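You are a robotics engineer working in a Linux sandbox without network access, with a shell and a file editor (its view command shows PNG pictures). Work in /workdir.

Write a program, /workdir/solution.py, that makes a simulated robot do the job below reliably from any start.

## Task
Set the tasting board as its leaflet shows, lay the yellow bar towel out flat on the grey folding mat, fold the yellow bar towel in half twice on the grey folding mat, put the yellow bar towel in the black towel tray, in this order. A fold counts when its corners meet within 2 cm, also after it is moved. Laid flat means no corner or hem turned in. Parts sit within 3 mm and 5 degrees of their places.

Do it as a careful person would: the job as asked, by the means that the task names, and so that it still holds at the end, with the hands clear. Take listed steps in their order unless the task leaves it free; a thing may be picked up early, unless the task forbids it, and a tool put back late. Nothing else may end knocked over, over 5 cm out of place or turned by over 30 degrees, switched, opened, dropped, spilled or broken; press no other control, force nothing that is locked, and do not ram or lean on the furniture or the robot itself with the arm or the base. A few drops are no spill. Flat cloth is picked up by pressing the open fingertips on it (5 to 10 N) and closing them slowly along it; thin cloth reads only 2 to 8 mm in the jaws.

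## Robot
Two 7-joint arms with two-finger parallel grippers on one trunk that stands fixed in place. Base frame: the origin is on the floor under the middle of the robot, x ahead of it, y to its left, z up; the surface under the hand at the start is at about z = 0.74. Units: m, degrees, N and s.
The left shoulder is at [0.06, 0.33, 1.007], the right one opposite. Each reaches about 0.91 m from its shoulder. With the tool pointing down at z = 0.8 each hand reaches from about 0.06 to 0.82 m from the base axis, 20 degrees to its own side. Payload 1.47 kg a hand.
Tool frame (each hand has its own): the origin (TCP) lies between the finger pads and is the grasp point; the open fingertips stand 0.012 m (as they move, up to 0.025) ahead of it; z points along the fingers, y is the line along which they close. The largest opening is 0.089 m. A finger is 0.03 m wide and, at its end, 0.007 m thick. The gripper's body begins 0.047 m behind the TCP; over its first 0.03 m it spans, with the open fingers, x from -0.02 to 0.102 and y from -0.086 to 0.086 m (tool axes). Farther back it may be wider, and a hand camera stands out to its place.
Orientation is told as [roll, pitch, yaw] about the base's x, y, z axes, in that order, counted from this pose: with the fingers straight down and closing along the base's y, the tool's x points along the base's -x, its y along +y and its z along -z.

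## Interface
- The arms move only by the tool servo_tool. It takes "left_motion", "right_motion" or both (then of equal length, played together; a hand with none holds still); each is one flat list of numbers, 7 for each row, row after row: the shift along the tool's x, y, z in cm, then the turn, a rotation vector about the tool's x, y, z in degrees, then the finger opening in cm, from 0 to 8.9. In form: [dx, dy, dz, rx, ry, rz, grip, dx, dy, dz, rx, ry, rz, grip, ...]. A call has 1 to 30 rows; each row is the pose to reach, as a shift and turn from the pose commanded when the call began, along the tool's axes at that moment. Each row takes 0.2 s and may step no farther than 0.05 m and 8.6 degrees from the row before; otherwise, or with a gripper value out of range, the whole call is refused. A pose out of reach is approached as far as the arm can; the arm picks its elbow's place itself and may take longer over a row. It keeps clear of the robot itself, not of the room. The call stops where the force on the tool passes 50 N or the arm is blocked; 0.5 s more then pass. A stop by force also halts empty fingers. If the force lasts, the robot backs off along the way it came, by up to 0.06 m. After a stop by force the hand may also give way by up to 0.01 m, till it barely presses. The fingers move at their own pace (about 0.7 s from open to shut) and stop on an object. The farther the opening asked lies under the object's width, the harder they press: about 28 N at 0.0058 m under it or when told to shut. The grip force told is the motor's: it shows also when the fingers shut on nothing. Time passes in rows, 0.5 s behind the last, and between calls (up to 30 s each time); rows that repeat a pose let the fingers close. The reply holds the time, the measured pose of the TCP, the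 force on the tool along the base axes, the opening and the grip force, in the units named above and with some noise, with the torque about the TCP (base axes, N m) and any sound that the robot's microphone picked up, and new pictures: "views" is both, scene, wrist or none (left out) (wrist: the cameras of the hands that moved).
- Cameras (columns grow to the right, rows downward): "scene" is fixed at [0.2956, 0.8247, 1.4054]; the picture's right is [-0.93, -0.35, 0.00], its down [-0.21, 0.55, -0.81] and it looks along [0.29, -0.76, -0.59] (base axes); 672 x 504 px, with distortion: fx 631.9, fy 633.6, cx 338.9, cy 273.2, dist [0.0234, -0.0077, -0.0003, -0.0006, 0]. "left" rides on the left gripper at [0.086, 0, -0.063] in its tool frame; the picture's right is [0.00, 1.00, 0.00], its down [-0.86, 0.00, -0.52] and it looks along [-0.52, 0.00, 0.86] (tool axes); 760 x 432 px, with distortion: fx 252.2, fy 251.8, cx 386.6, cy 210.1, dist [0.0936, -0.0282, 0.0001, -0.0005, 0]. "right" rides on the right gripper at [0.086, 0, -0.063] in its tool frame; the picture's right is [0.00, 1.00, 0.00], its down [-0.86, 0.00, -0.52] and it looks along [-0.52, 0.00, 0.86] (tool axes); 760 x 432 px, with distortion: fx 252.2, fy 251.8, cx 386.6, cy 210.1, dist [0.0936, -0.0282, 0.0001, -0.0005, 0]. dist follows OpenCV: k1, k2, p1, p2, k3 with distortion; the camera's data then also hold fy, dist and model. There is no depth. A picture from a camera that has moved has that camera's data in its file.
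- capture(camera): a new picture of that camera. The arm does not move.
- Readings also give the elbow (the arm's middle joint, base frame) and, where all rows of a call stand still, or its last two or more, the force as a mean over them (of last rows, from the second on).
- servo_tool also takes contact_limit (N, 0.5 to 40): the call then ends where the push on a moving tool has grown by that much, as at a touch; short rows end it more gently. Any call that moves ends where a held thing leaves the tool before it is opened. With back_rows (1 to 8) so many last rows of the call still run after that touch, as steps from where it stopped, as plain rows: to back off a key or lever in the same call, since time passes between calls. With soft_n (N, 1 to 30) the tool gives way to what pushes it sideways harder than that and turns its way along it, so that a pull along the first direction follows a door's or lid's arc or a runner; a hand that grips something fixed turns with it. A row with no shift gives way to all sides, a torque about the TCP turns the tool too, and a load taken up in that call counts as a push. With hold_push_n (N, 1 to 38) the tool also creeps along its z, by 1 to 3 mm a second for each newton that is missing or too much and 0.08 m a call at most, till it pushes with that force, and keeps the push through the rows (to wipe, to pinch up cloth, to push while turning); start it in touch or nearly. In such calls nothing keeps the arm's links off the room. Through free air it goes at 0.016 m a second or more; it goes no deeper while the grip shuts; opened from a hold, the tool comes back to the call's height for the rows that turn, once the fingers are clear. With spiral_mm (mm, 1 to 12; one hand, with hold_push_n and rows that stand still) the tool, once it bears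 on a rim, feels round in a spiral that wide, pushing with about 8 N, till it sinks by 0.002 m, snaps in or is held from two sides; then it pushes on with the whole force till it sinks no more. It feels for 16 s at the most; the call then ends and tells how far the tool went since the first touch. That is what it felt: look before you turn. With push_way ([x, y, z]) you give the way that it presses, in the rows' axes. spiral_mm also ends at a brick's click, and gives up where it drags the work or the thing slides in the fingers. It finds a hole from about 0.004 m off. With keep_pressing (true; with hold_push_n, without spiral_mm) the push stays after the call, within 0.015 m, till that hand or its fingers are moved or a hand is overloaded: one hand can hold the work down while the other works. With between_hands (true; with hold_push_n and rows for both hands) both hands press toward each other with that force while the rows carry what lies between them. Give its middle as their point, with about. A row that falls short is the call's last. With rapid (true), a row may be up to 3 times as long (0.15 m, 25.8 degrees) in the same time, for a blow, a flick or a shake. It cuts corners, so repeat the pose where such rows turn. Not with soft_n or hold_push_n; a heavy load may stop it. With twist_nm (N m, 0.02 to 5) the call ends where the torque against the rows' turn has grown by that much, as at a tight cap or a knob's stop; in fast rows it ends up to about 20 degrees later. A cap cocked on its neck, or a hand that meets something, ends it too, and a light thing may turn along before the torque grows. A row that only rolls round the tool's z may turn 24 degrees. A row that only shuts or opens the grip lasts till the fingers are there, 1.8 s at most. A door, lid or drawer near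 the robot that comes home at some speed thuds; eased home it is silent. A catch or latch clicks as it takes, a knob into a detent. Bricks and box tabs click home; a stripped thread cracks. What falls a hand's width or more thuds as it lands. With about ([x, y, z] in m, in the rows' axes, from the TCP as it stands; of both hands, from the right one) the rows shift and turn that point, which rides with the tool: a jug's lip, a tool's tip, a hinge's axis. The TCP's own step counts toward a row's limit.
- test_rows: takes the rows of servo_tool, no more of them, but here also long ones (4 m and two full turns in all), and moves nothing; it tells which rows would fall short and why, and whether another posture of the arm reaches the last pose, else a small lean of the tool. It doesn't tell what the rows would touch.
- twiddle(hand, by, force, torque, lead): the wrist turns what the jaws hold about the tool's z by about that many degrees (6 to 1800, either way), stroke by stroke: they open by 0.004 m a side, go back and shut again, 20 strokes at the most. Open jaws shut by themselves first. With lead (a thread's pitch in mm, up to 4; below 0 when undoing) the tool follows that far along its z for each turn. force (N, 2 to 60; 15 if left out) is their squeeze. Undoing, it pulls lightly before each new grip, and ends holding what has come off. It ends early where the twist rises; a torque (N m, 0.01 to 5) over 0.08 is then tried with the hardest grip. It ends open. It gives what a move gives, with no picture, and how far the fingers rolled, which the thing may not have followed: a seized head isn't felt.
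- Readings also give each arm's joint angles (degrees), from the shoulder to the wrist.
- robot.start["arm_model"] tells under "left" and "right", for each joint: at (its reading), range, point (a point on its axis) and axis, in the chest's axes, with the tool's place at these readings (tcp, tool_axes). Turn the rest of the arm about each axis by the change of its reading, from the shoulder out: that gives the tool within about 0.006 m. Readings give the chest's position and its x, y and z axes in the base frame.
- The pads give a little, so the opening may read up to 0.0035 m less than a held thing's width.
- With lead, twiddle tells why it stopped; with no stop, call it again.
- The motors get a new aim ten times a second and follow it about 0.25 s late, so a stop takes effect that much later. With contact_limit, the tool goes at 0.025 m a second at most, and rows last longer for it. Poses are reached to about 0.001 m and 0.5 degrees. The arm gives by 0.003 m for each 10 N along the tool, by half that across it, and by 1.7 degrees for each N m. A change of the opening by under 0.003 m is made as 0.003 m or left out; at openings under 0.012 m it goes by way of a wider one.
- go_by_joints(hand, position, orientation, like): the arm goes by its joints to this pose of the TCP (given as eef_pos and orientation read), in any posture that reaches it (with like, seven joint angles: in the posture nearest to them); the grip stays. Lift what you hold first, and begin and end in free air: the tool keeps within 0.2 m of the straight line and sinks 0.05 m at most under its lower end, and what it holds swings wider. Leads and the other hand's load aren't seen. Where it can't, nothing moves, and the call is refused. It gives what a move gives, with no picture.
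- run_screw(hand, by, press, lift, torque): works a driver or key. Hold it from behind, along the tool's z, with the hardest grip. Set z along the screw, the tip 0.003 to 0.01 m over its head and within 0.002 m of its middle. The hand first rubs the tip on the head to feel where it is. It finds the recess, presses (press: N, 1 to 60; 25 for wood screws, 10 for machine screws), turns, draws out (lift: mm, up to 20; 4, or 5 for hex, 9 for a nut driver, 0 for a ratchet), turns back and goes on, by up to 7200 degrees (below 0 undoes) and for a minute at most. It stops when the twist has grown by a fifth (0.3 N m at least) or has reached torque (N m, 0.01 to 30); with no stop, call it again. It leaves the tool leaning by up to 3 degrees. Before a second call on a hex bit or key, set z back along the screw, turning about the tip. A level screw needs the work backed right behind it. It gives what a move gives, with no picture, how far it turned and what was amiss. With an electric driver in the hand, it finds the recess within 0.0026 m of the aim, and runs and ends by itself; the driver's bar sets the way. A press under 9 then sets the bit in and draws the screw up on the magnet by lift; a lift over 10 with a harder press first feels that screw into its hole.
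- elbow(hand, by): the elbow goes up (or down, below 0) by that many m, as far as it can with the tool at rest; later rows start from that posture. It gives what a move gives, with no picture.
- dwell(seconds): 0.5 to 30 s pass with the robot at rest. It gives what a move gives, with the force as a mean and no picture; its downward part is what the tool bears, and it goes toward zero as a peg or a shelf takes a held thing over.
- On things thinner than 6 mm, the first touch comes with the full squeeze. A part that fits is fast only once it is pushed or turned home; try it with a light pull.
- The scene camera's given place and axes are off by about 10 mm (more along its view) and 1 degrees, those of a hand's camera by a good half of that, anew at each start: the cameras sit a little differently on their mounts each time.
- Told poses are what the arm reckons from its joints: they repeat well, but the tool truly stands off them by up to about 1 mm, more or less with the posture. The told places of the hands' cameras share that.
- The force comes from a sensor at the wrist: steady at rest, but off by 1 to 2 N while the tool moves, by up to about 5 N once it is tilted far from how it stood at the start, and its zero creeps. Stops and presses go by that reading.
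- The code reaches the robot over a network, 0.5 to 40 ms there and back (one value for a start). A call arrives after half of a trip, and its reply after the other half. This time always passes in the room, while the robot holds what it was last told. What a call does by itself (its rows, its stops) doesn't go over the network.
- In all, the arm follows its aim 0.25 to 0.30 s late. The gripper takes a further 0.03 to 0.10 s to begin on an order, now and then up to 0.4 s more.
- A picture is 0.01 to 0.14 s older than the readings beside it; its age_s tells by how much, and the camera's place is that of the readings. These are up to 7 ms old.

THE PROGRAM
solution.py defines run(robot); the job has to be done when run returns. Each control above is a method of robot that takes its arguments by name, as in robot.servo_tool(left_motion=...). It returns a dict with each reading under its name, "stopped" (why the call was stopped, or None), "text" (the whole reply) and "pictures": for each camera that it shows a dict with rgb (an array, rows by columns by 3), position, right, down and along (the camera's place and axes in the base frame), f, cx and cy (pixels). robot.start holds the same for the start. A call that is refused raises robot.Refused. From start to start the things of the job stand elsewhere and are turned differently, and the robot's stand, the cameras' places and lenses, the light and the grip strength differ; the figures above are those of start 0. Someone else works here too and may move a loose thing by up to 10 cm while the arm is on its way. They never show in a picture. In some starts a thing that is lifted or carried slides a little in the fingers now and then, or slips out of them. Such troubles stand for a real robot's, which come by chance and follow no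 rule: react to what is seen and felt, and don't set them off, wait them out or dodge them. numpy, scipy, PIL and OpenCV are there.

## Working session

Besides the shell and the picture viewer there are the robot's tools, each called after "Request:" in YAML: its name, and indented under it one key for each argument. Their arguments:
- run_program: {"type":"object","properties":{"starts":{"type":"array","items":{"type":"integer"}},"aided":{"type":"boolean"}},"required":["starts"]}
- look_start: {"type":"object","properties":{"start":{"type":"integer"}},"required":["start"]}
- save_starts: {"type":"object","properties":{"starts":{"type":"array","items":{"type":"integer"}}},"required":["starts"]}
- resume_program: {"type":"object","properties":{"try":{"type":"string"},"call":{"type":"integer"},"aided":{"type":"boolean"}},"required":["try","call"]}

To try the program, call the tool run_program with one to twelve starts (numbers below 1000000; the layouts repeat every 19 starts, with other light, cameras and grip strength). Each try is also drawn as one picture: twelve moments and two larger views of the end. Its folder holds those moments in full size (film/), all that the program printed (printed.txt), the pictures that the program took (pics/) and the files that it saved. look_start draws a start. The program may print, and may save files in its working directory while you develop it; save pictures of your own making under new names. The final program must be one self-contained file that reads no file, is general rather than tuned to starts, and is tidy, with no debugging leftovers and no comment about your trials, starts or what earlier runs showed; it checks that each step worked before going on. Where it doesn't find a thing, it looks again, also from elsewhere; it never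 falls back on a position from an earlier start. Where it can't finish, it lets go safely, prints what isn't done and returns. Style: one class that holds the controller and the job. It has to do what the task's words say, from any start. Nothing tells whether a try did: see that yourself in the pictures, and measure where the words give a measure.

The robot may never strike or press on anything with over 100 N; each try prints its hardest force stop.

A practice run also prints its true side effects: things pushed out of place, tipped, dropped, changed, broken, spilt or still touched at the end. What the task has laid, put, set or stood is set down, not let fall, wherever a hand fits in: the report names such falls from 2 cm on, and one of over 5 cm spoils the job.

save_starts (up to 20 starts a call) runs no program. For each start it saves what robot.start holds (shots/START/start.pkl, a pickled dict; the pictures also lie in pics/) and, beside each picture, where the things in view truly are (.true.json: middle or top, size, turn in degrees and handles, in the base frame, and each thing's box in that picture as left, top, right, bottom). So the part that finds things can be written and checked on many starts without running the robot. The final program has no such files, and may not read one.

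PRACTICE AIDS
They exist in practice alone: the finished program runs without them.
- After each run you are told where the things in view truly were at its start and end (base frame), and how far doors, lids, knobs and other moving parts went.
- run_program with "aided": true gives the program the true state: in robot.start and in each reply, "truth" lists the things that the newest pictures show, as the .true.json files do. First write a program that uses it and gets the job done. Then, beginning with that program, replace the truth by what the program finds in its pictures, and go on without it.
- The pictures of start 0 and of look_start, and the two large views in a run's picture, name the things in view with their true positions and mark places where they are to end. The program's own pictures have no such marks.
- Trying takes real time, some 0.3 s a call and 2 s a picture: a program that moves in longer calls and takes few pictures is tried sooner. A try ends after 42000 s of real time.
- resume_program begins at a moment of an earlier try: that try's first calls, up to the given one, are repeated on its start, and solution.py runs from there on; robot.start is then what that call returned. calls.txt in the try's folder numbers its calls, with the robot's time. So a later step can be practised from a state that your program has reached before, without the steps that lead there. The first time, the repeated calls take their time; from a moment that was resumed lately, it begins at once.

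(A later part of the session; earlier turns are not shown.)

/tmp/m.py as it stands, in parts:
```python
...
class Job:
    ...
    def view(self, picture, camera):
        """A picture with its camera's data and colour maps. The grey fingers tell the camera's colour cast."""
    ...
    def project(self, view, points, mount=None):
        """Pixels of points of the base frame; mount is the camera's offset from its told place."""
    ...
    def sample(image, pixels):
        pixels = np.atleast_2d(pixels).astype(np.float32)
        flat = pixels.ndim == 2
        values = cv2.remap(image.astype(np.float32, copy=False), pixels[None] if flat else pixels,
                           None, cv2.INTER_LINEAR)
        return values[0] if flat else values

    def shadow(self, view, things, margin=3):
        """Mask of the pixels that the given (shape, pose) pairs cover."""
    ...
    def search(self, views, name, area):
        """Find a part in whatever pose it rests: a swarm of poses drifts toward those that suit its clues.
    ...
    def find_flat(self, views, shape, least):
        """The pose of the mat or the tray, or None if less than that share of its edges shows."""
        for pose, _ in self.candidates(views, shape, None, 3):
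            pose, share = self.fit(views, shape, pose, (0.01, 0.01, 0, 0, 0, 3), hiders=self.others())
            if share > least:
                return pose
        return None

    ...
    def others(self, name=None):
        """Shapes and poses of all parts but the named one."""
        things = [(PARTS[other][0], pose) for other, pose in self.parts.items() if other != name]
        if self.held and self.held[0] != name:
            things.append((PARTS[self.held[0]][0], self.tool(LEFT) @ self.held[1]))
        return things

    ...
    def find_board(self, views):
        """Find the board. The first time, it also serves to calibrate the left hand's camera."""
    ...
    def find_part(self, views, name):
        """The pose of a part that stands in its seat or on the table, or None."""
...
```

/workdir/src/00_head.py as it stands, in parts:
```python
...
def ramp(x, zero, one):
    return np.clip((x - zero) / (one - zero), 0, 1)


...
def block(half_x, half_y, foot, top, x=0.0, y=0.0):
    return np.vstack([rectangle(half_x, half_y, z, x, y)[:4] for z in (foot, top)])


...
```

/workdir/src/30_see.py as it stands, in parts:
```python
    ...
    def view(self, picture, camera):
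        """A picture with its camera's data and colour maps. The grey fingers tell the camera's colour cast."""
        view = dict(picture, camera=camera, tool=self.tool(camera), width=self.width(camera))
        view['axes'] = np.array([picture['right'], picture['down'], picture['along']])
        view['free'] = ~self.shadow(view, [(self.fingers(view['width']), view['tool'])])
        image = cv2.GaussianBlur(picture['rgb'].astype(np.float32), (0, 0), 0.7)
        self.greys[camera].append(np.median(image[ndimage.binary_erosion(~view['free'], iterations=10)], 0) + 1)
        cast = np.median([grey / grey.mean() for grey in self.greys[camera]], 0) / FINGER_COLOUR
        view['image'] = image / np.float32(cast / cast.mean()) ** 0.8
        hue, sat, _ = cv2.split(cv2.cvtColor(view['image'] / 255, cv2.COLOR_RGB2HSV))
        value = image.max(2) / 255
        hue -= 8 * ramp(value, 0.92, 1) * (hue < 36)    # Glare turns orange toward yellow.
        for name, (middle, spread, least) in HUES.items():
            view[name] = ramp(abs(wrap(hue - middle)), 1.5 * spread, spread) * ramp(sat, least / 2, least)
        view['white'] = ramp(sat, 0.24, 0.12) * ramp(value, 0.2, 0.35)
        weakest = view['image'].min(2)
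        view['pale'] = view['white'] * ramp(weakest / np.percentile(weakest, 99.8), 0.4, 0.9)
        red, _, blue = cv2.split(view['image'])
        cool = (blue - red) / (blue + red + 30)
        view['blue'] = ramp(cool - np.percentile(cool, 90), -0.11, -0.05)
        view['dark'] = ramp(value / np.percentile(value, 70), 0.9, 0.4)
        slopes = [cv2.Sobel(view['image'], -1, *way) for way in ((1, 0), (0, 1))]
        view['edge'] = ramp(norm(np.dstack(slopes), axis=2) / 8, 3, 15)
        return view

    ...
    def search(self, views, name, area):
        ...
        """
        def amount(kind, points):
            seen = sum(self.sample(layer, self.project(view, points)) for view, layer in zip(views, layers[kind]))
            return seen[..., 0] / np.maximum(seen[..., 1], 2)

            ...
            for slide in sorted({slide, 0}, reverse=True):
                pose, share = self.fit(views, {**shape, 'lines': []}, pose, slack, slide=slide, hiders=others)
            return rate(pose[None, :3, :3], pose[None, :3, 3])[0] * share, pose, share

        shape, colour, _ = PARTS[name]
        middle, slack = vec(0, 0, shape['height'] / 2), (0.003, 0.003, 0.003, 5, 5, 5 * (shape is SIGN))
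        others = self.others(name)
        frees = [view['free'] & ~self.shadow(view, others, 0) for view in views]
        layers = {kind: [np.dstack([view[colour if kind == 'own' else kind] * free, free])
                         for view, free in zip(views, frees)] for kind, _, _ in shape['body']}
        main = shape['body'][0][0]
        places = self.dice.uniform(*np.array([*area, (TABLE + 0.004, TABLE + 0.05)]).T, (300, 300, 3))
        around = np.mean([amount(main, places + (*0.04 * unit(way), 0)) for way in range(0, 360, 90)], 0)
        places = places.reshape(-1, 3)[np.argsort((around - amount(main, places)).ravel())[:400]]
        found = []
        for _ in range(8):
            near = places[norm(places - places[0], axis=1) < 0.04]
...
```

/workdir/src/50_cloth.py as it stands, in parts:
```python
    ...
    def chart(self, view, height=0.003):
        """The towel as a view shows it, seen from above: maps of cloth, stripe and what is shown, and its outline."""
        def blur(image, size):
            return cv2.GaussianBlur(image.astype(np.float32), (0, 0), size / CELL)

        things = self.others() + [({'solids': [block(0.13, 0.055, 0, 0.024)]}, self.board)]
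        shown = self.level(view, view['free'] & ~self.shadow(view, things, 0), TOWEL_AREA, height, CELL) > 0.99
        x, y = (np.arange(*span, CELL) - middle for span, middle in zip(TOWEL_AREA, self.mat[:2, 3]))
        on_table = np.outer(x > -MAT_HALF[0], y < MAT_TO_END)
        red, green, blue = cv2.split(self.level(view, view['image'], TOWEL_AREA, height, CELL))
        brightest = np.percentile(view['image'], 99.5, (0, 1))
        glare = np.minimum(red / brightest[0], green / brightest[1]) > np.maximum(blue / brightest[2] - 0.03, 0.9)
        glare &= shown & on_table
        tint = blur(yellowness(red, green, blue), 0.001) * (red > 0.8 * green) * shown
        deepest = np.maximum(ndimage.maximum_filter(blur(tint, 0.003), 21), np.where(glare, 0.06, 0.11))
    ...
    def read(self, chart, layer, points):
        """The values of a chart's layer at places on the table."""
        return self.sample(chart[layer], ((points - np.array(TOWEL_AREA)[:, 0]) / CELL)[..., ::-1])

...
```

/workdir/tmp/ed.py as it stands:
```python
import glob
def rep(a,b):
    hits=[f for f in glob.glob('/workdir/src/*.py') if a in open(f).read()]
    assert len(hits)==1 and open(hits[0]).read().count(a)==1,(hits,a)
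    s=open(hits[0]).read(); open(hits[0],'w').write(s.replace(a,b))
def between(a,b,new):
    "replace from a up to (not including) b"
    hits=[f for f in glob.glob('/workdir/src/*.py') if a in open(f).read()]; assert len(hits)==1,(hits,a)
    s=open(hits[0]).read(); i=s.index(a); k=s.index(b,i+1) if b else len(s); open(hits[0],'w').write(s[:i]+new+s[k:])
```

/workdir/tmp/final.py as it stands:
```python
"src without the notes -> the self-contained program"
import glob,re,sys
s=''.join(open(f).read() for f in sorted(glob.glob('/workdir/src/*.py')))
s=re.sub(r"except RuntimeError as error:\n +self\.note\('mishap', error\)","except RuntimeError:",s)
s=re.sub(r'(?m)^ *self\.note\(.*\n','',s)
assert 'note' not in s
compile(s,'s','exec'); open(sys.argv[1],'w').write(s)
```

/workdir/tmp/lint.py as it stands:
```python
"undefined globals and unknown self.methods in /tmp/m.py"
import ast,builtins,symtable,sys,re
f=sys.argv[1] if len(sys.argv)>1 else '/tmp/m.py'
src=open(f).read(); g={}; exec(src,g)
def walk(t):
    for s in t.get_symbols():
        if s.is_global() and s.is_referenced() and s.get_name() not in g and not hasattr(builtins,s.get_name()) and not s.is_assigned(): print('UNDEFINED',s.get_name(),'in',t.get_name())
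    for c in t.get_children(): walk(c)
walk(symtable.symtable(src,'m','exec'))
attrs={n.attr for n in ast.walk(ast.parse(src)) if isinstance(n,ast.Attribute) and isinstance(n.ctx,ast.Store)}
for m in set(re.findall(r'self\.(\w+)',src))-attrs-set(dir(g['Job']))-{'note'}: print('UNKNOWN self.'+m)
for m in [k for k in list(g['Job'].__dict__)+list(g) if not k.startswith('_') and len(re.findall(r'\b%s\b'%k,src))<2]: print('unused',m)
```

View /workdir/tmp/a.png

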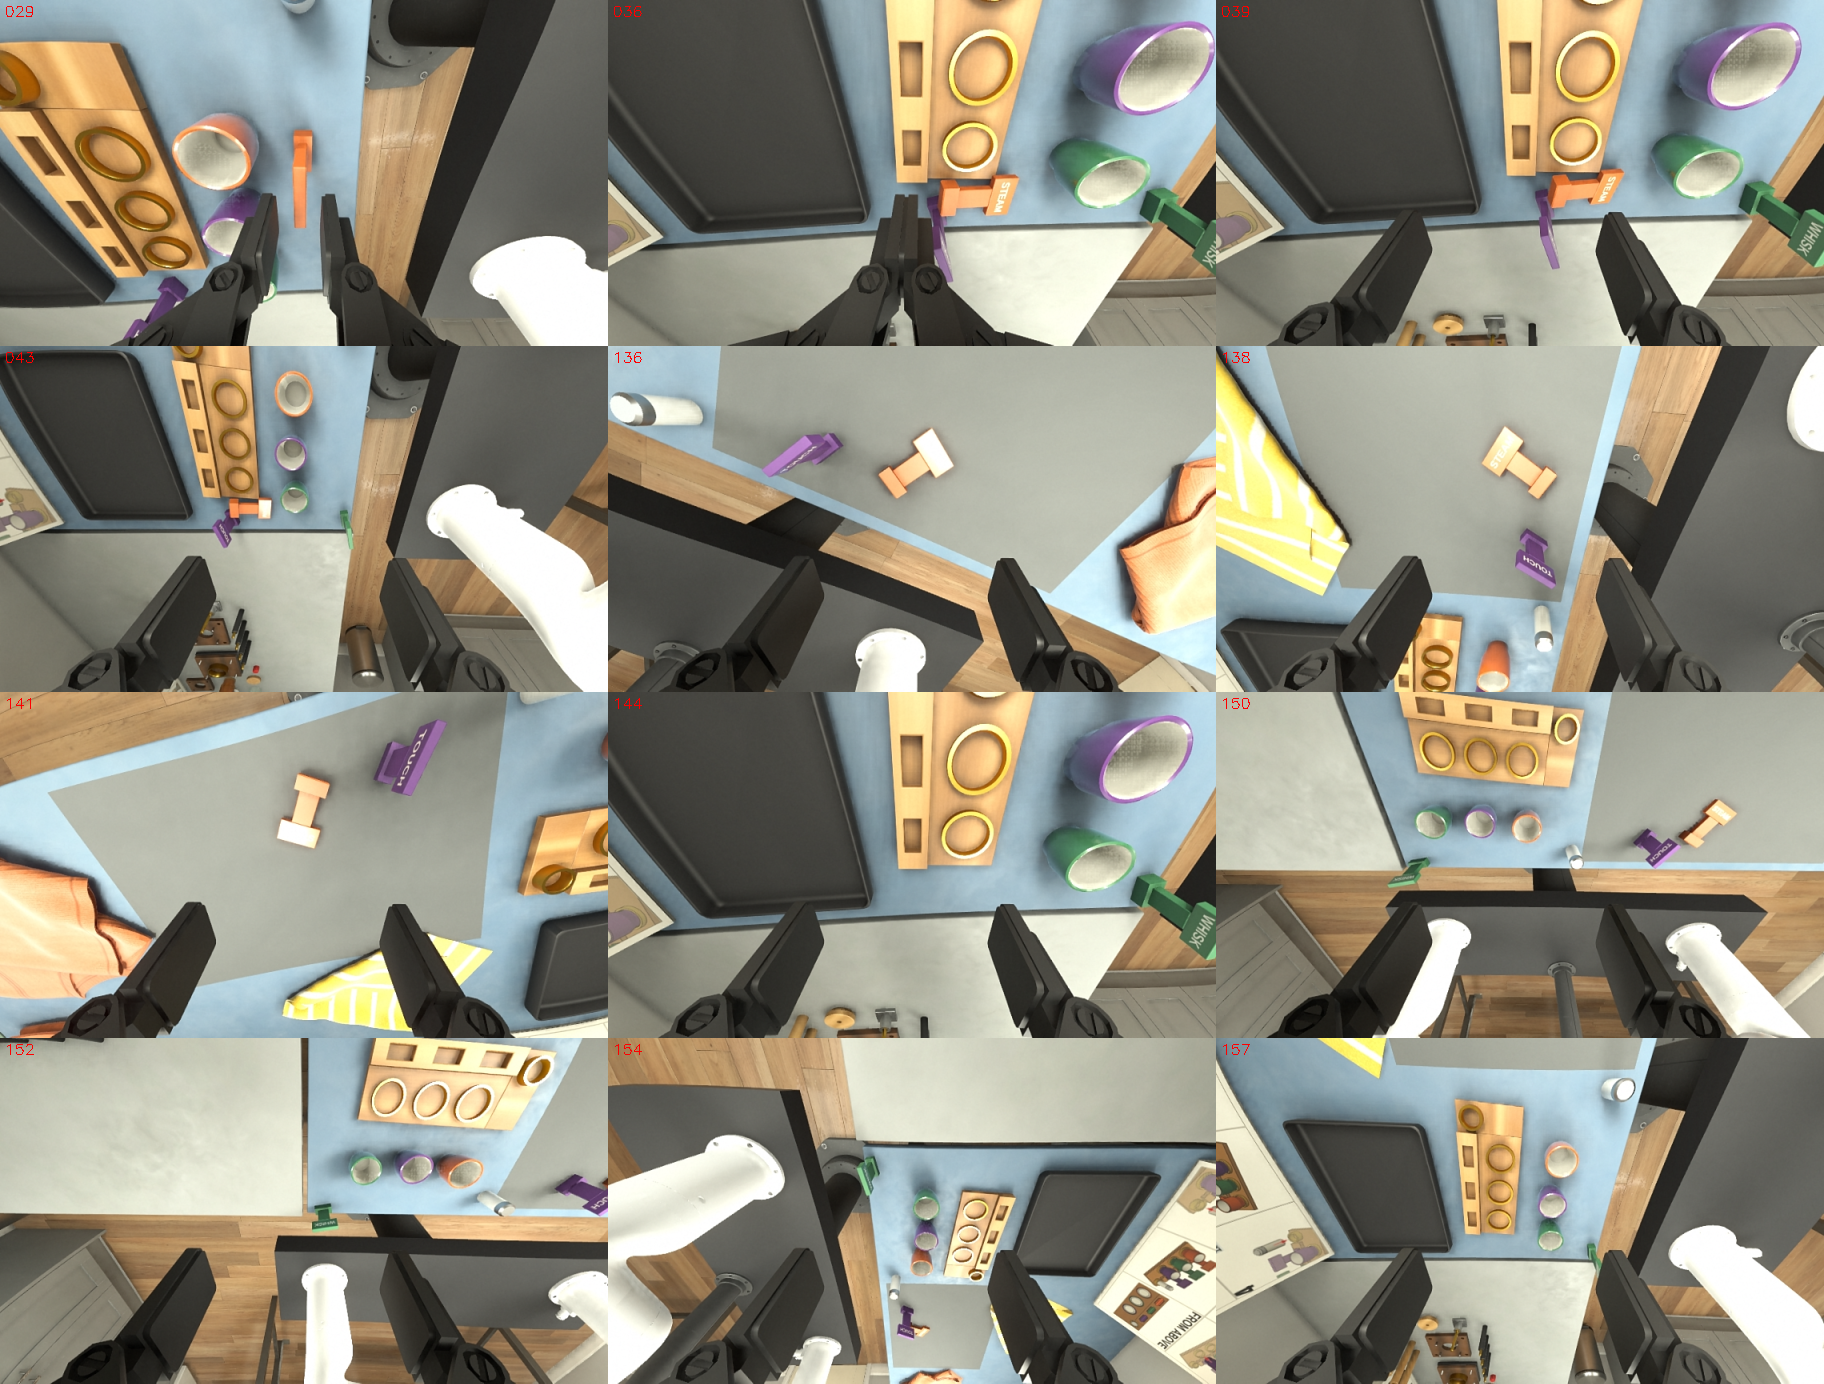

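```bash
cd /workdir; sed -n 1,123p src/10_things.py | sed -n '1,20p;50,100p'; cat > tmp/off.py <<'E'
"views from the pictures of an unaided run"
import glob,json,cv2,numpy as np
from scipy.spatial.transform import Rotation
np.set_printoptions(precision=3,suppress=True,linewidth=200)
def load(src='/workdir/src'):
    g={}; exec(compile(''.join(open(f).read() for f in sorted(glob.glob(src+'/*.py'))),'main','exec'),g); g['Job'].note=lambda s,*a:None; return g
def pic(run,n,cam='left'):
    p=json.load(open('/workdir/runs/%s/pics/%03d_%s.json'%(run,n,cam))); p['rgb']=cv2.imread('/workdir/runs/%s/pics/%03d_%s.png'%(run,n,cam))[:,:,::-1].copy()
    for k in ('position','right','down','along'): p[k]=np.array(p[k])
    return p
def reading(p,cam,width=.089):
    s,c=.5174,.8557; x=-s*p['along']-c*p['down']; z=c*p['along']-s*p['down']; R=np.c_[x,p['right'],z]
    return {cam+'_eef_pos':p['position']-.086*x+.063*z,cam+'_orientation':Rotation.from_matrix(R*(-1,1,-1)).as_euler('xyz',degrees=True),cam+'_width':width,cam+'_joint angles':[0]*7}
def job(g,run):
    class R: start={**reading(pic(run,0),'left'),**reading(pic(run,0,'right'),'right')}
    j=g['Job'](R)
    def V(n,cam='left',width=.089):
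        p=pic(run,n,cam); j.reading={**j.reading,**reading(p,cam,width)}; return j.view(p,cam)
    ns=sorted(int(f[-12:-9]) for f in glob.glob('/workdir/runs/%s/pics/*_left.png'%run))[1:]
    views=[V(n) for n in ns[:4]]; j.look_around=lambda *a:[V(n) for n in ns[4:7]]
    assert j.find_board(views)
    j.parts={k:p for k in g['PARTS'] for p in [j.find_part(views,k)] if p is not None}
    j.mat=j.find_flat(views,g['MAT'],.55)
    return j,V
E
cat > tmp/o1.py <<'E'
from off import *
g=load(); j,V=job(g,'187_start551'); print(j.mount['left']*1000,list(j.parts))
j.parts.pop('orange sign'); j.parts['purple sign']=g['frame']((.359,-.119),150)
ims=[]
for n in (136,138,141,150,152,157):
    v=V(n); ims.append(np.vstack([v['rgb'][:330,:,::-1],np.repeat(np.uint8(v['orange']*255)[:330,:,None],3,2)]))
    if n<151:
        for xy in ((.386+.02,-.22-.012),(.386,-.22),(.386-.025,-.22+.015)):
            px=j.project(v,(*xy,.75)); rgb=j.sample(v['image'],px)[0]; print(n,px,j.sample(v['rgb'],px)[0],rgb,cv2.cvtColor(np.float32(rgb/255)[None,None],cv2.COLOR_RGB2HSV)[0,0])
cv2.imwrite('a.png',cv2.resize(np.vstack([np.hstack(ims[:3]),np.hstack(ims[3:])]),None,fx=.75,fy=.75,interpolation=cv2.INTER_AREA))
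xy=np.array((.386,-.22))
for k in range(2):
    pose,share=j.search([V(n) for n in (136,138,141)],'orange sign',np.c_[xy-.07,xy+.07]); print(share,g['carry'](pose,(0,0,.04)),pose[:3,2])
E
cd tmp; python o1.py
```

```text
def clue(colour, weight, points):
    """A clue to a thing: this colour is seen at these points of it (or not, with a weight below 0)."""
    return colour, weight, np.array(list(points), float)


def grid(xs, ys, *zs):
    return itertools.product(xs, ys, zs)


def border(half_x, half_y, z):
    """Points along the sides of a rectangle."""
    shares = np.linspace(-0.9, 0.9, 15)
    return [*grid((-half_x, half_x), shares * half_y, z), *grid(shares * half_x, (-half_y, half_y), z)]


# How far the fingertips stand ahead of the tool's origin, by opening.
FINGERTIP = (0, 0.02, 0.03, 0.04, 0.05, 0.07, OPEN), (0.0245, 0.0255, 0.0254, 0.0246, 0.0233, 0.019, 0.0125)
FINGER_COLOUR = 1.03, 1, 0.965
# Hue, its spread, and the least saturation.
HUES = {'orange': (14, 8, 0.38), 'green': (133, 33, 0.2), 'purple': (277, 24, 0.25), 'wood': (38, 16, 0.2)}
# A part's origin is the middle of its foot. hold: how high on it the fingertips come.
# floor: the height of its seat over the table; rim: the seat's depth.
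# clues find it standing, body in any pose. waists: heights at which it is taken
# when it lies, with its width there; depth: how far the fingertips then pass its axis.
SIGN = {
    'solids': [block(0.0178, 0.0079, 0, 0.016), block(0.0118, 0.0038, 0.016, 0.054),
               block(0.0248, 0.0039, 0.054, 0.08)],
    'lines': [rectangle(0.0248, 0.0039, 0.08), rectangle(0.0178, 0.0079, 0.016)],
    'step': 0.0025, 'turns': range(0, 180, 10), 'area': PARTS_AREA, 'cell': 0.0025,
    'height': 0.08, 'width': 0.008, 'hold': 0.057, 'floor': 0.009, 'rim': 0.01,
    'waists': [(0.067, 0.0496), (0.035, 0.0236), (0.008, 0.0356)], 'depth': 0.007,
    'clues': [clue('own', 0.35, grid(np.arange(-0.02, 0.021, 0.005), [0], 0.076)),
              clue('own', 0.35, grid(np.arange(-0.02, 0.021, 0.005), [0], 0.058)),
              clue('own', 0.3, grid((-0.008, 0, 0.008), [0], 0.034)),
              clue('own', -0.3, grid((-0.023, 0.023), [0], 0.034)),
              clue('own', -0.3, grid((-0.01, 0, 0.01), (-0.014, 0.014), 0.058))],
    'body': [clue('own', 0.4, grid((-0.021, -0.007, 0.007, 0.021), [0], 0.058, 0.076)),
             clue('own', 0.25, grid((-0.008, 0.008), [0], 0.022, 0.034, 0.046)),
             clue('own', 0.35, block(0.014, 0.004, 0.004, 0.012)),
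             clue('own', -0.3, grid((-0.02, 0.02), [0], 0.025, 0.035, 0.045)),
             clue('own', -0.15, grid((-0.012, 0.012), [0], -0.007, 0.086)),
             clue('own', -0.15, grid((-0.03, 0.03), [0], 0.008, 0.067)),
             clue('own', -0.2, grid((-0.008, 0.008), (-0.014, 0.014), 0.03, 0.07))]}
CUP = {
    'solids': [lathe((0.0197, 0), (0.0197, 0.009)), lathe((0.0197, 0.009), (0.0252, 0.02), (0.026, 0.052))],
    'lines': [circle(0.0231, 0.052)], 'step': 0.003, 'turns': [0], 'area': PARTS_AREA, 'cell': 0.0025,
    'height': 0.052, 'width': 0.052, 'hold': 0.037, 'floor': 0.012, 'rim': 0.007,
    'waists': [(0.032, 0.05), (0.015, 0.047)], 'depth': 0.016,
    'clues': [clue('own', 0.7, circle(0.0245, 0.052)), clue('own', 0.3, circle(0.021, 0.025)),
              clue('white', 0.3, circle(0.016, 0.052)), clue('own', -0.6, circle(0.012, 0.052))],
    'body': [clue('own', 0.9, lathe((0.017, 0.003), (0.021, 0.018), (0.022, 0.034), (0.0245, 0.049), every=4)),
             clue('own', -0.6, lathe((0.012, -0.006), (0.026, 0), (0.03, 0.025), (0.031, 0.054), every=4)),
             clue('white', 0.15, lathe((0.013, 0.05), every=4)), clue('own', -0.15, lathe((0.013, 0.056), every=4))]}
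SHAKER = {
    'solids': [lathe((0.0127, 0), (0.0132, 0.054), (0.0102, 0.058))],
    'lines': [circle(0.0102, 0.058)], 'step': 0.003, 'turns': [0], 'area': PARTS_AREA, 'cell': 0.0025,
    'height': 0.058, 'width': 0.026, 'hold': 0.034, 'floor': 0.012, 'rim': 0.012,
    'waists': [(0.034, 0.026), (0.015, 0.026)], 'depth': 0.012,
    'clues': [clue('white', 0.3, circle(0.005, 0.058)), clue('white', 0.3, circle(0.005, 0.02)),
              clue('edge', 0.6, circle(0.0105, 0.058)), clue('edge', -0.4, circle(0.003, 0.058)),
              clue('white', -0.2, circle(0.022, 0.058))],
    'body': [clue('pale', 1, lathe((0.009, 0.004), (0.009, 0.022), (0.009, 0.04), every=4)),
             clue('pale', -0.8, lathe((0.009, -0.006), (0.02, 0.004), (0.02, 0.022), (0.02, 0.04), every=4)),
             clue('pale', -0.2, lathe((0.011, 0.051), every=4)),
             clue('edge', 0.3, lathe((0.011, 0.051), (0.009, 0.058), every=4))]}
# The leaflet's order of work: name -> shape, colour and place on the board.
PARTS = {**{f'{colour} sign': (SIGN, colour, (x, SIGN_ROW)) for colour, x in COLUMNS.items()},
         **{f'{colour} cup': (CUP, colour, (x, CUP_ROW)) for colour, x in COLUMNS.items()},
         'shaker': (SHAKER, 'white', SHAKER_SEAT)}

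# The towel's stripes run along its long side.
[-2.517 -4.709 -8.635  6.677  1.562  2.102] ['orange sign', 'green sign', 'purple sign', 'orange cup', 'green cup', 'purple cup', 'shaker']
136 [402.6   136.373] [255.    255.    253.883] [248.827 249.473 265.814] [237.718   0.064   1.042]
136 [381.643 150.408] [255.    222.454 167.844] [248.783 217.367 175.868] [34.148  0.293  0.976]
136 [356.76  166.929] [255.    197.375 138.312] [248.79  193.452 145.289] [27.92   0.416  0.976]
138 [359.734 137.09 ] [253.078 246.773 211.359] [246.802 241.614 220.424] [48.198  0.107  0.968]
138 [380.049 152.502] [255.    233.531 174.562] [248.876 228.791 183.299] [41.623  0.263  0.976]
138 [404.049 170.595] [255.    221.    158.443] [249.026 216.303 166.11 ] [36.321  0.333  0.977]
141 [375.282 174.896] [254.349 254.349 254.349] [248.292 249.331 267.146] [236.694   0.071   1.048]
141 [381.974 152.077] [254.998 227.061 173.938] [248.64  222.837 182.275] [36.671  0.267  0.975]
141 [391.14  120.635] [254.953 221.578 167.453] [248.552 217.005 175.589] [34.058  0.294  0.975]
150 [628.938 153.139] [254.328 252.367 221.523] [246.628 243.071 224.302] [50.442  0.091  0.967]
150 [613.148 166.423] [254.932 229.037 172.037] [248.249 223.888 180.362] [38.469  0.273  0.974]
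150 [594.714 181.9  ] [254.974 226.255 166.906] [248.395 221.605 175.455] [37.962  0.294  0.974]
0.17395273751352391 [ 0.369 -0.21   0.787] [ 0.187 -0.129  0.974]
0.23119968763401663 [ 0.37  -0.21   0.783] [ 0.33  -0.08   0.941]
```

View /workdir/tmp/a.png

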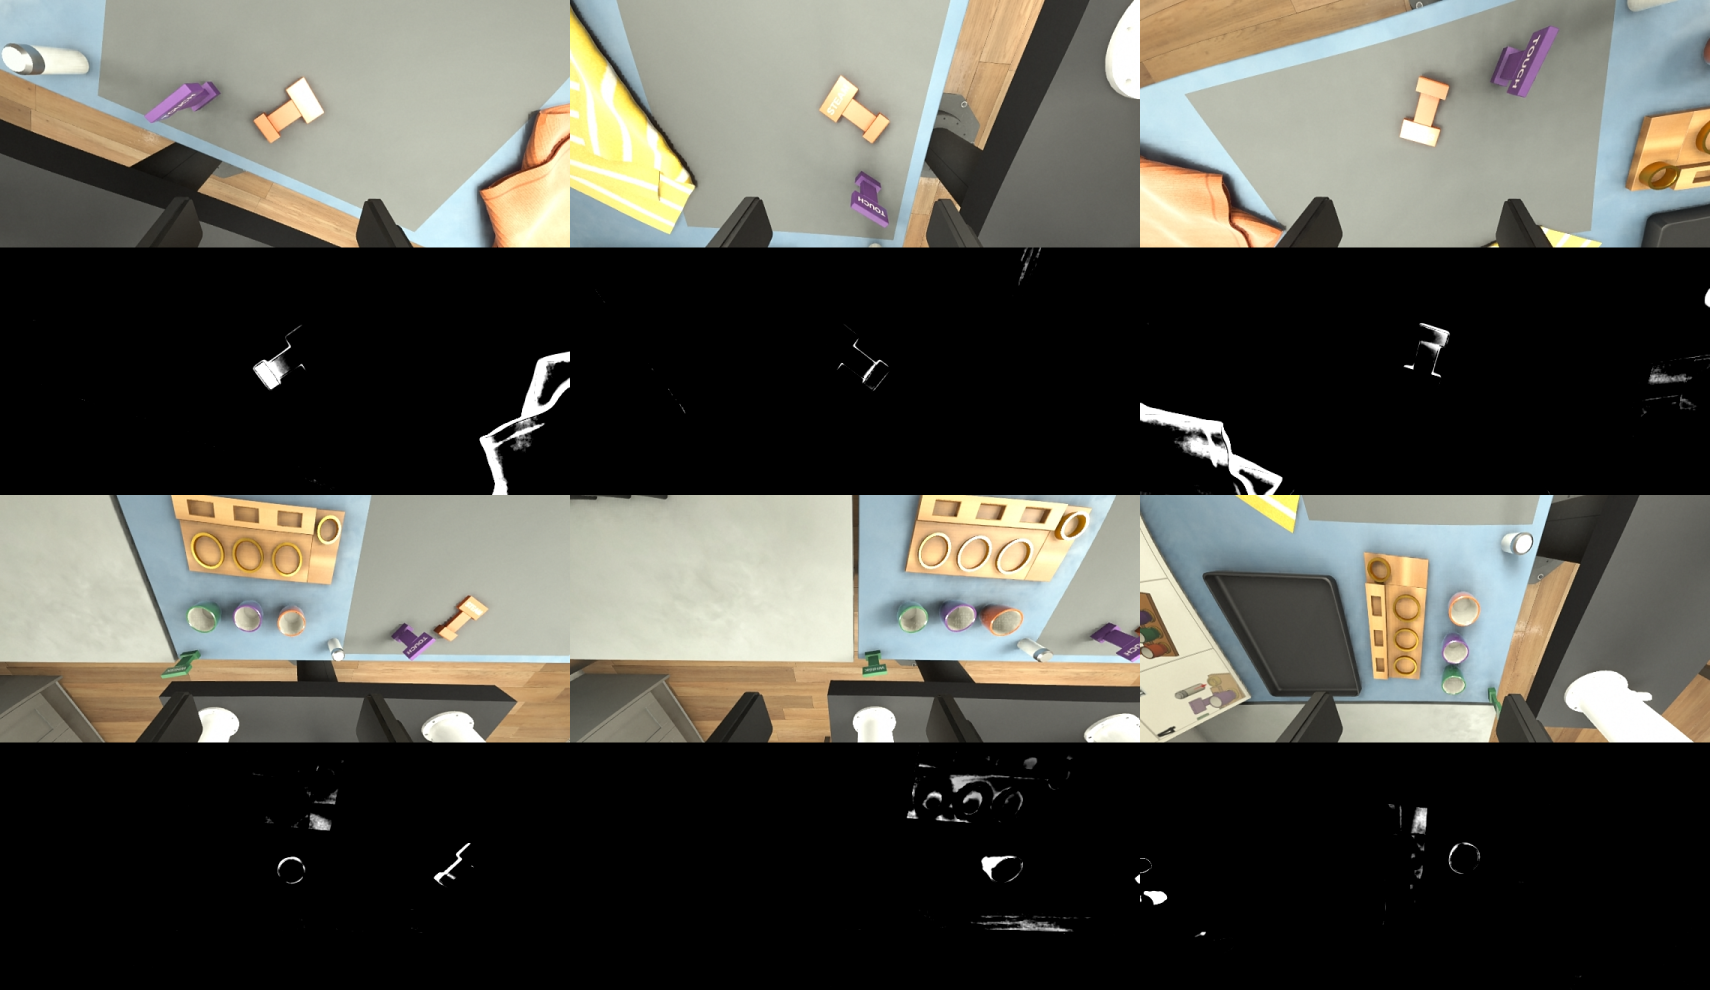

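```bash
cd /workdir; sed -n 20,50p src/10_things.py; cd tmp; python - <<'E'
from ed import *
rep('''        things = self.others() + [({'solids': [block(0.13, 0.055, 0, 0.024)]}, self.board)]
''','''        things = self.others() + [(BOARD_BULK, self.board)]
''')
rep("# A part's origin is the middle","BOARD_BULK = {'solids': [block(0.13, 0.055, 0, 0.024)]}\n# A part's origin is the middle")
rep('''        view['white'] = ramp(sat''','''        view['glare'] = value > 0.95
        view['white'] = ramp(sat''')
rep('''        def amount(kind, points):
            seen = sum(self.sample(layer''','''        def own(view):
            """Where the part's colour shows, and the glare that borders on it. The board's own glare is left out."""
            glare = ndimage.binary_dilation(view['glare']) & ~self.shadow(view, [(BOARD_BULK, self.board)])
            return np.maximum(view[colour], ndimage.binary_propagation(view[colour] > 0.5, mask=glare) & view['glare'])

        def amount(kind, points):
            seen = sum(self.sample(layer''')
rep("np.dstack([view[colour if kind == 'own' else kind] * free, free])","np.dstack([(own(view) if kind == 'own' else view[kind]) * free, free])")
E
cat > o1.py <<'E'
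from off import *
g=load(); j,V=job(g,'187_start551')
j.parts.pop('orange sign'); j.parts['purple sign']=g['frame']((.359,-.119),150)
xy=np.array((.386,-.22))
for k in range(2):
    pose,share=j.search([V(n) for n in (136,138,141)],'orange sign',np.c_[xy-.07,xy+.07]); print(share,g['carry'](pose,(0,0,.04)),pose[:3,2])
for ns in ((146,150,152,154),(152,154,157,159,161,163),(161,163,167,169,171,173)):
    pose,share=j.search([V(n) for n in ns],'orange sign',g['PARTS_AREA']); print(share,g['carry'](pose,(0,0,.04)),pose[:3,2])
E
time python o1.py; cd ..; grep -c " fallen \| search " runs/*/log.txt | grep -v ":0" | tr '\n' ' '; ls runs/*/rec -d | wc -l
```

```text
HUES = {'orange': (14, 8, 0.38), 'green': (133, 33, 0.2), 'purple': (277, 24, 0.25), 'wood': (38, 16, 0.2)}
PARTS_AREA = (0.12, 0.84), (-0.30, 0.64)
MAT_HALF, TRAY_HALF = (0.17, 0.245), (0.1, 0.135)
MAT_TO_EDGE = 0.19      # From the middle of the mat to the table's front edge,
MAT_TO_END = 0.63       # and to its left end.

MAT = {
    'solids': [], 'lines': [rectangle(*MAT_HALF, 0)], 'step': 0.01, 'turns': range(-45, 46, 3),
    'area': ((0.1, 0.8), (-0.65, 0.35)), 'cell': 0.005,
    'clues': [clue('blue', -1, border(0.162, 0.237, 0)), clue('blue', 1, border(0.178, 0.253, 0))]}
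TRAY = {
    'solids': [], 'lines': [rectangle(*TRAY_HALF, 0.025)], 'step': 0.01, 'turns': range(-90, 90, 4),
    'area': ((0.3, 1.0), (-0.1, 0.7)), 'cell': 0.005,
    'clues': [clue('dark', 0.5, border(0.088, 0.123, 0.012)), clue('blue', -1, border(0.092, 0.127, 0.02)),
              clue('blue', 0.7, border(0.112, 0.147, 0.012))]}

# The board's x runs toward the shaker's end and its y toward the signs' slots.
COLUMNS = {'orange': -0.0885, 'green': -0.0225, 'purple': 0.0435}
CUP_ROW, SIGN_ROW, SHAKER_SEAT = -0.0188, 0.0362, (0.1055, 0.0273)
BOARD = {
    'solids': [], 'step': 0.005, 'turns': range(0, 180, 5), 'area': ((0.26, 0.84), PARTS_AREA[1]), 'cell': 0.0025,
    'lines': [line for x in COLUMNS.values() for line in (
        circle(0.022, 0.019, x, CUP_ROW), circle(0.0256, 0.019, x, CUP_ROW),
        rectangle(0.0187, 0.0089, 0.019, x, SIGN_ROW))]
    + [circle(0.0143, 0.024, *SHAKER_SEAT), circle(0.0183, 0.024, *SHAKER_SEAT),
       rectangle(0.105, 0.016, 0.019, -0.0225, 0.0365),
       np.c_[[-0.1275, -0.1275, 0.1275, 0.1275], [0.02, -0.0525, -0.0525, 0.0525], [0.011] * 4]],
    'clues': [clue('wood', 1, grid(np.arange(-0.12, 0.121, 0.01), np.arange(-0.045, 0.046, 0.01), 0.015)),
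              clue('wood', -0.7, grid(np.arange(-0.12, 0.121, 0.01), (-0.065, 0.065), 0.015)),
              clue('wood', -0.3, grid((-0.14, 0.14), np.arange(-0.045, 0.046, 0.01), 0.015))]}
# A part's origin is the middle of its foot. hold: how high on it the fingertips come.
0.8035212676395118 [ 0.385 -0.222  0.746] [ 0.858 -0.505 -0.095]
0.8030373349779689 [ 0.385 -0.222  0.746] [ 0.858 -0.504 -0.101]
0.818256799340066 [ 0.385 -0.222  0.746] [ 0.862 -0.503 -0.058]
0.8238525947135524 [ 0.385 -0.221  0.747] [ 0.859 -0.507 -0.065]
0.7898047362812337 [ 0.386 -0.22   0.747] [ 0.857 -0.51  -0.071]
runs/023_start256/log.txt:25 runs/023_start257/log.txt:25 runs/023_start258/log.txt:60 runs/023_start259/log.txt:49 runs/025_start272/log.txt:2 runs/042_start300/log.txt:13 runs/043_start309/log.txt:27 runs/043_start314/log.txt:24 runs/111_start402/log.txt:1 runs/115_start415/log.txt:9 runs/115_start417/log.txt:3 runs/115_start421/log.txt:3 runs/115_start423/log.txt:2 runs/134_start437/log.txt:2 runs/134_start443/log.txt:1 runs/134_start445/log.txt:16 runs/134_start447/log.txt:3 runs/148_start468/log.txt:8 runs/165_start499/log.txt:3 runs/176_start517/log.txt:17 374
real	0m24.725s
user	0m24.899s
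sys	0m0.180s
```

```bash
cd /workdir; cat > tmp/o2.py <<'E'
from off import *
import pickle,re,sys
from multiprocessing import Pool
def case(a):
    d,name,idx,line=a; out=[]
    for src in ('/workdir/src_bak_187','/workdir/src'):
        g=load(src); j=object.__new__(g['Job']); j.__dict__.update(pickle.load(open(d+'/rec/state_%04d.pkl'%idx[-1],'rb'))); views=[]
        for i in idx:
            k=i-1
            while True:
                n,kw,o=pickle.load(open(glob.glob(d+'/rec/%04d*'%k)[0],'rb'))
                if 'left_eef_pos' in o: break
                k-=1
            j.reading=o; views.append(j.view(pickle.load(open(glob.glob(d+'/rec/%04d*'%i)[0],'rb'))[2]['pictures']['left'],'left'))
        xy=g['carry'](j.parts[name],(0,0,.03))[:2]
        pose,share=j.search(views,name,np.c_[xy-.07,xy+.07]); out.append('%.2f %s'%(share,g['carry'](pose,(0,0,.03))))
    return d[-12:],name,*out
cases=[]
for d in sorted(glob.glob('/workdir/runs/1[1-7]*')):
    try: L=open(d+'/log.txt').read().split('\n')
    except OSError: continue
    for k,l in enumerate(L):
        m=re.search(r' fallen (\w+ sign|\w+ cup) ',l)
        if m: cases.append((d,m.group(1),[int(x.split()[0][1:]) for x in L[:k] if ' look ' in x][-3:],l))
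with Pool(4) as p:
    for r in p.imap(case,cases): print(*r)
E
cd tmp; OMP_NUM_THREADS=1 timeout 500 python o2.py 2>&1 | tail -40; cd ..; cat runs/043_start309/solution.py 2>/dev/null | head -30; ls runs/043_start309; grep -n "def " dev/x_old.py | head -30
```

```text
multiprocessing.pool.RemoteTraceback: 
"""
Traceback (most recent call last):
  File "/workdir/tmp/o2.py", line 14, in case
    j.reading=o; views.append(j.view(pickle.load(open(glob.glob(d+'/rec/%04d*'%i)[0],'rb'))[2]['pictures']['left'],'left'))
                              ~~~~~~^^^^^^^^^^^^^^^^^^^^^^^^^^^^^^^^^^^^^^^^^^^^^^^^^^^^^^^^^^^^^^^^^^^^^^^^^^^^^^^^^^^^^^
  File "main", line 444, in view
AttributeError: 'Job' object has no attribute 'greys'. Did you mean: 'grips'?
"""

The above exception was the direct cause of the following exception:

Traceback (most recent call last):
  File "/workdir/tmp/o2.py", line 26, in <module>
    for r in p.imap(case,cases): print(*r)
             ~~~~~~^^^^^^^^^^^^
AttributeError: 'Job' object has no attribute 'greys'
import sys; sys.path.insert(0,'/workdir/dev')
import dbg  # d82f7ab7
def run(robot): dbg.launch(robot)
calls.txt
film.png
log.txt
main.py
printed.txt
rec
solution.py
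3:def T(tag='',cam='scene'):
11:def pick(first,options):
17:def restore(run,idx):
21:def quick():
25:def D(tag):
31:def S(tag,way):
40:def logged_sweep():
42:    def sweep(s,ways,**kw):
48:def Z(tag):
53:def over(hand,tip,inward,width,turn=0):
56:def peek(hand,f):
58:def iron(hand,tip,inward,force,depth=.012,secs=3):
62:def rub(hand,tip,inward,force,start=.05,end=-.01):
66:def spreadf(hand,tip,inward,force,pin=.045,w0=.015,w1=.06):
71:def straddle(tip,inward,depth=.022,span=.085,force=4,show=True,pin=0,follow=0):
73:    def f(w,up,d=0): return tipped(vec(*tip+(depth+d)*unit(inward),TABLE+up),yaw,(0,0),w)
87:def hang_lay(inward,slope=((.17,.26),(.15,.19),(.09,.12),(.035,.05),(0,.012)),pitch=0,show=True):
91:    def at(xy,up,yaw,way): return tipped(vec(*xy,TABLE+up),yaw,stretching(LEFT,xy)+pitch*ramp(up,.03,.22)*unit(way))
99:def smooth(tip,inward,depth=.055,force=3,w0=.03,w1=.05):
101:    def f(w,up): return tipped(vec(*xy,TABLE+.004+up),yaw,stretching(LEFT,xy),w)
106:def pat(tip,inward,depth=.012,force=5,start=.04):
108:    def f(d,up): xy=tip+d*unit(inward); return tipped(vec(*xy,TABLE+.004+up),yaw,stretching(LEFT,xy),0)
111:def logged_tow():
113:    def towing(s,way,knots):
115:        def sweep(s,ways,**kw):
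124:def hemof(chart):
127:def nip(hem,way,depth,thick,force=6,out=.01,show=True,thick1=None,dive=0):
129:    def f(width,up):
145:def nip2(hem,way,depth,T=(.004,.0045,.0038),force=10,dive=.001,out=.01,show=True):
147:    def f(width,up):
```

```bash
cd /workdir && diff -r src src_bak_187; python tmp/final.py solution.py; python tmp/lint.py solution.py; awk 'length>120' solution.py; wc solution.py; cat tmp/o2.py
```

```text
diff -r src/10_things.py src_bak_187/10_things.py
50d49
< BOARD_BULK = {'solids': [block(0.13, 0.055, 0, 0.024)]}
diff -r src/30_see.py src_bak_187/30_see.py
20d19
<         view['glare'] = value > 0.95
197,201d195
<         def own(view):
<             """Where the part's colour shows, and the glare that borders on it. The board's own glare is left out."""
<             glare = ndimage.binary_dilation(view['glare']) & ~self.shadow(view, [(BOARD_BULK, self.board)])
<             return np.maximum(view[colour], ndimage.binary_propagation(view[colour] > 0.5, mask=glare) & view['glare'])
< 
233c227
<         layers = {kind: [np.dstack([(own(view) if kind == 'own' else view[kind]) * free, free])
---
>         layers = {kind: [np.dstack([view[colour if kind == 'own' else kind] * free, free])
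diff -r src/50_cloth.py src_bak_187/50_cloth.py
9c9
<         things = self.others() + [(BOARD_BULK, self.board)]
---
>         things = self.others() + [({'solids': [block(0.13, 0.055, 0, 0.024)]}, self.board)]
  1924  12569 105423 solution.py
from off import *
import pickle,re,sys
from multiprocessing import Pool
def case(a):
    d,name,idx,line=a; out=[]
    for src in ('/workdir/src_bak_187','/workdir/src'):
        g=load(src); j=object.__new__(g['Job']); j.__dict__.update(pickle.load(open(d+'/rec/state_%04d.pkl'%idx[-1],'rb'))); views=[]
        for i in idx:
            k=i-1
            while True:
                n,kw,o=pickle.load(open(glob.glob(d+'/rec/%04d*'%k)[0],'rb'))
                if 'left_eef_pos' in o: break
                k-=1
            j.reading=o; views.append(j.view(pickle.load(open(glob.glob(d+'/rec/%04d*'%i)[0],'rb'))[2]['pictures']['left'],'left'))
        xy=g['carry'](j.parts[name],(0,0,.03))[:2]
        pose,share=j.search(views,name,np.c_[xy-.07,xy+.07]); out.append('%.2f %s'%(share,g['carry'](pose,(0,0,.03))))
    return d[-12:],name,*out
cases=[]
for d in sorted(glob.glob('/workdir/runs/1[1-7]*')):
    try: L=open(d+'/log.txt').read().split('\n')
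    except OSError: continue
    for k,l in enumerate(L):
        m=re.search(r' fallen (\w+ sign|\w+ cup) ',l)
        if m: cases.append((d,m.group(1),[int(x.split()[0][1:]) for x in L[:k] if ' look ' in x][-3:],l))
with Pool(4) as p:
    for r in p.imap(case,cases): print(*r)
```

```bash
cd /workdir/tmp && sed -i "s/j=object.__new__(g\['Job'\]); j.__dict__/j=object.__new__(g['Job']); j.greys={'left':[],'right':[]}; j.__dict__/" o2.py && timeout 500 python o2.py 2>&1 | tail -30
```

```text
115_start415 green sign 0.84 [ 0.397 -0.031  0.746] 0.85 [ 0.397 -0.031  0.746]
115_start415 green sign 0.86 [0.428 0.032 0.746] 0.87 [0.428 0.032 0.746]
115_start415 green sign 0.78 [ 0.316 -0.035  0.747] 0.78 [ 0.316 -0.035  0.747]
115_start415 green sign 0.84 [ 0.336 -0.047  0.747] 0.84 [ 0.336 -0.047  0.746]
115_start415 green sign 0.83 [ 0.315 -0.02   0.747] 0.82 [ 0.315 -0.02   0.747]
115_start417 green sign 0.70 [0.486 0.202 0.757] 0.70 [0.486 0.202 0.757]
115_start417 green sign 0.71 [ 0.316 -0.035  0.746] 0.71 [ 0.316 -0.035  0.746]
115_start421 purple sign 0.84 [0.608 0.239 0.752] 0.83 [0.609 0.239 0.752]
115_start421 purple sign 0.72 [ 0.317 -0.036  0.746] 0.71 [ 0.317 -0.036  0.746]
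134_start437 purple sign 0.69 [0.539 0.342 0.771] 0.69 [0.539 0.342 0.771]
134_start445 green cup 0.81 [0.483 0.093 0.781] 0.81 [0.483 0.093 0.781]
134_start445 green cup 0.70 [0.483 0.093 0.781] 0.70 [0.483 0.093 0.781]
134_start445 green cup 0.77 [0.483 0.093 0.781] 0.78 [0.483 0.093 0.781]
134_start445 green cup 0.71 [ 0.46  -0.112  0.767] 0.72 [ 0.46  -0.112  0.766]
134_start445 orange sign 0.55 [ 0.423 -0.158  0.773] 0.55 [ 0.423 -0.158  0.773]
134_start445 green sign 0.76 [ 0.381 -0.105  0.747] 0.76 [ 0.381 -0.105  0.747]
134_start445 green sign 0.77 [ 0.317 -0.113  0.748] 0.74 [ 0.317 -0.113  0.747]
134_start447 orange cup 0.83 [0.276 0.377 0.767] 0.83 [0.276 0.377 0.767]
134_start447 orange cup 0.87 [ 0.344 -0.047  0.766] 0.87 [ 0.344 -0.047  0.766]
165_start499 purple cup 0.74 [0.312 0.143 0.766] 0.74 [0.312 0.143 0.766]
165_start499 purple cup 0.78 [ 0.34  -0.111  0.765] 0.79 [ 0.34  -0.111  0.765]
176_start517 orange cup 0.91 [0.386 0.101 0.767] 0.91 [0.386 0.101 0.767]
176_start517 orange cup 0.83 [0.386 0.101 0.766] 0.86 [0.386 0.101 0.766]
176_start517 orange cup 0.74 [0.387 0.11  0.767] 0.76 [0.387 0.11  0.767]
176_start517 orange cup 0.87 [ 0.343 -0.171  0.766] 0.86 [ 0.343 -0.171  0.766]
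176_start517 orange cup 0.91 [ 0.316 -0.235  0.767] 0.90 [ 0.316 -0.235  0.767]
176_start517 orange cup 0.93 [ 0.345 -0.185  0.766] 0.92 [ 0.345 -0.185  0.767]
176_start517 purple cup 0.75 [0.445 0.144 0.766] 0.75 [0.445 0.144 0.766]
176_start517 purple cup 0.91 [ 0.343 -0.19   0.764] 0.91 [ 0.343 -0.19   0.764]
```

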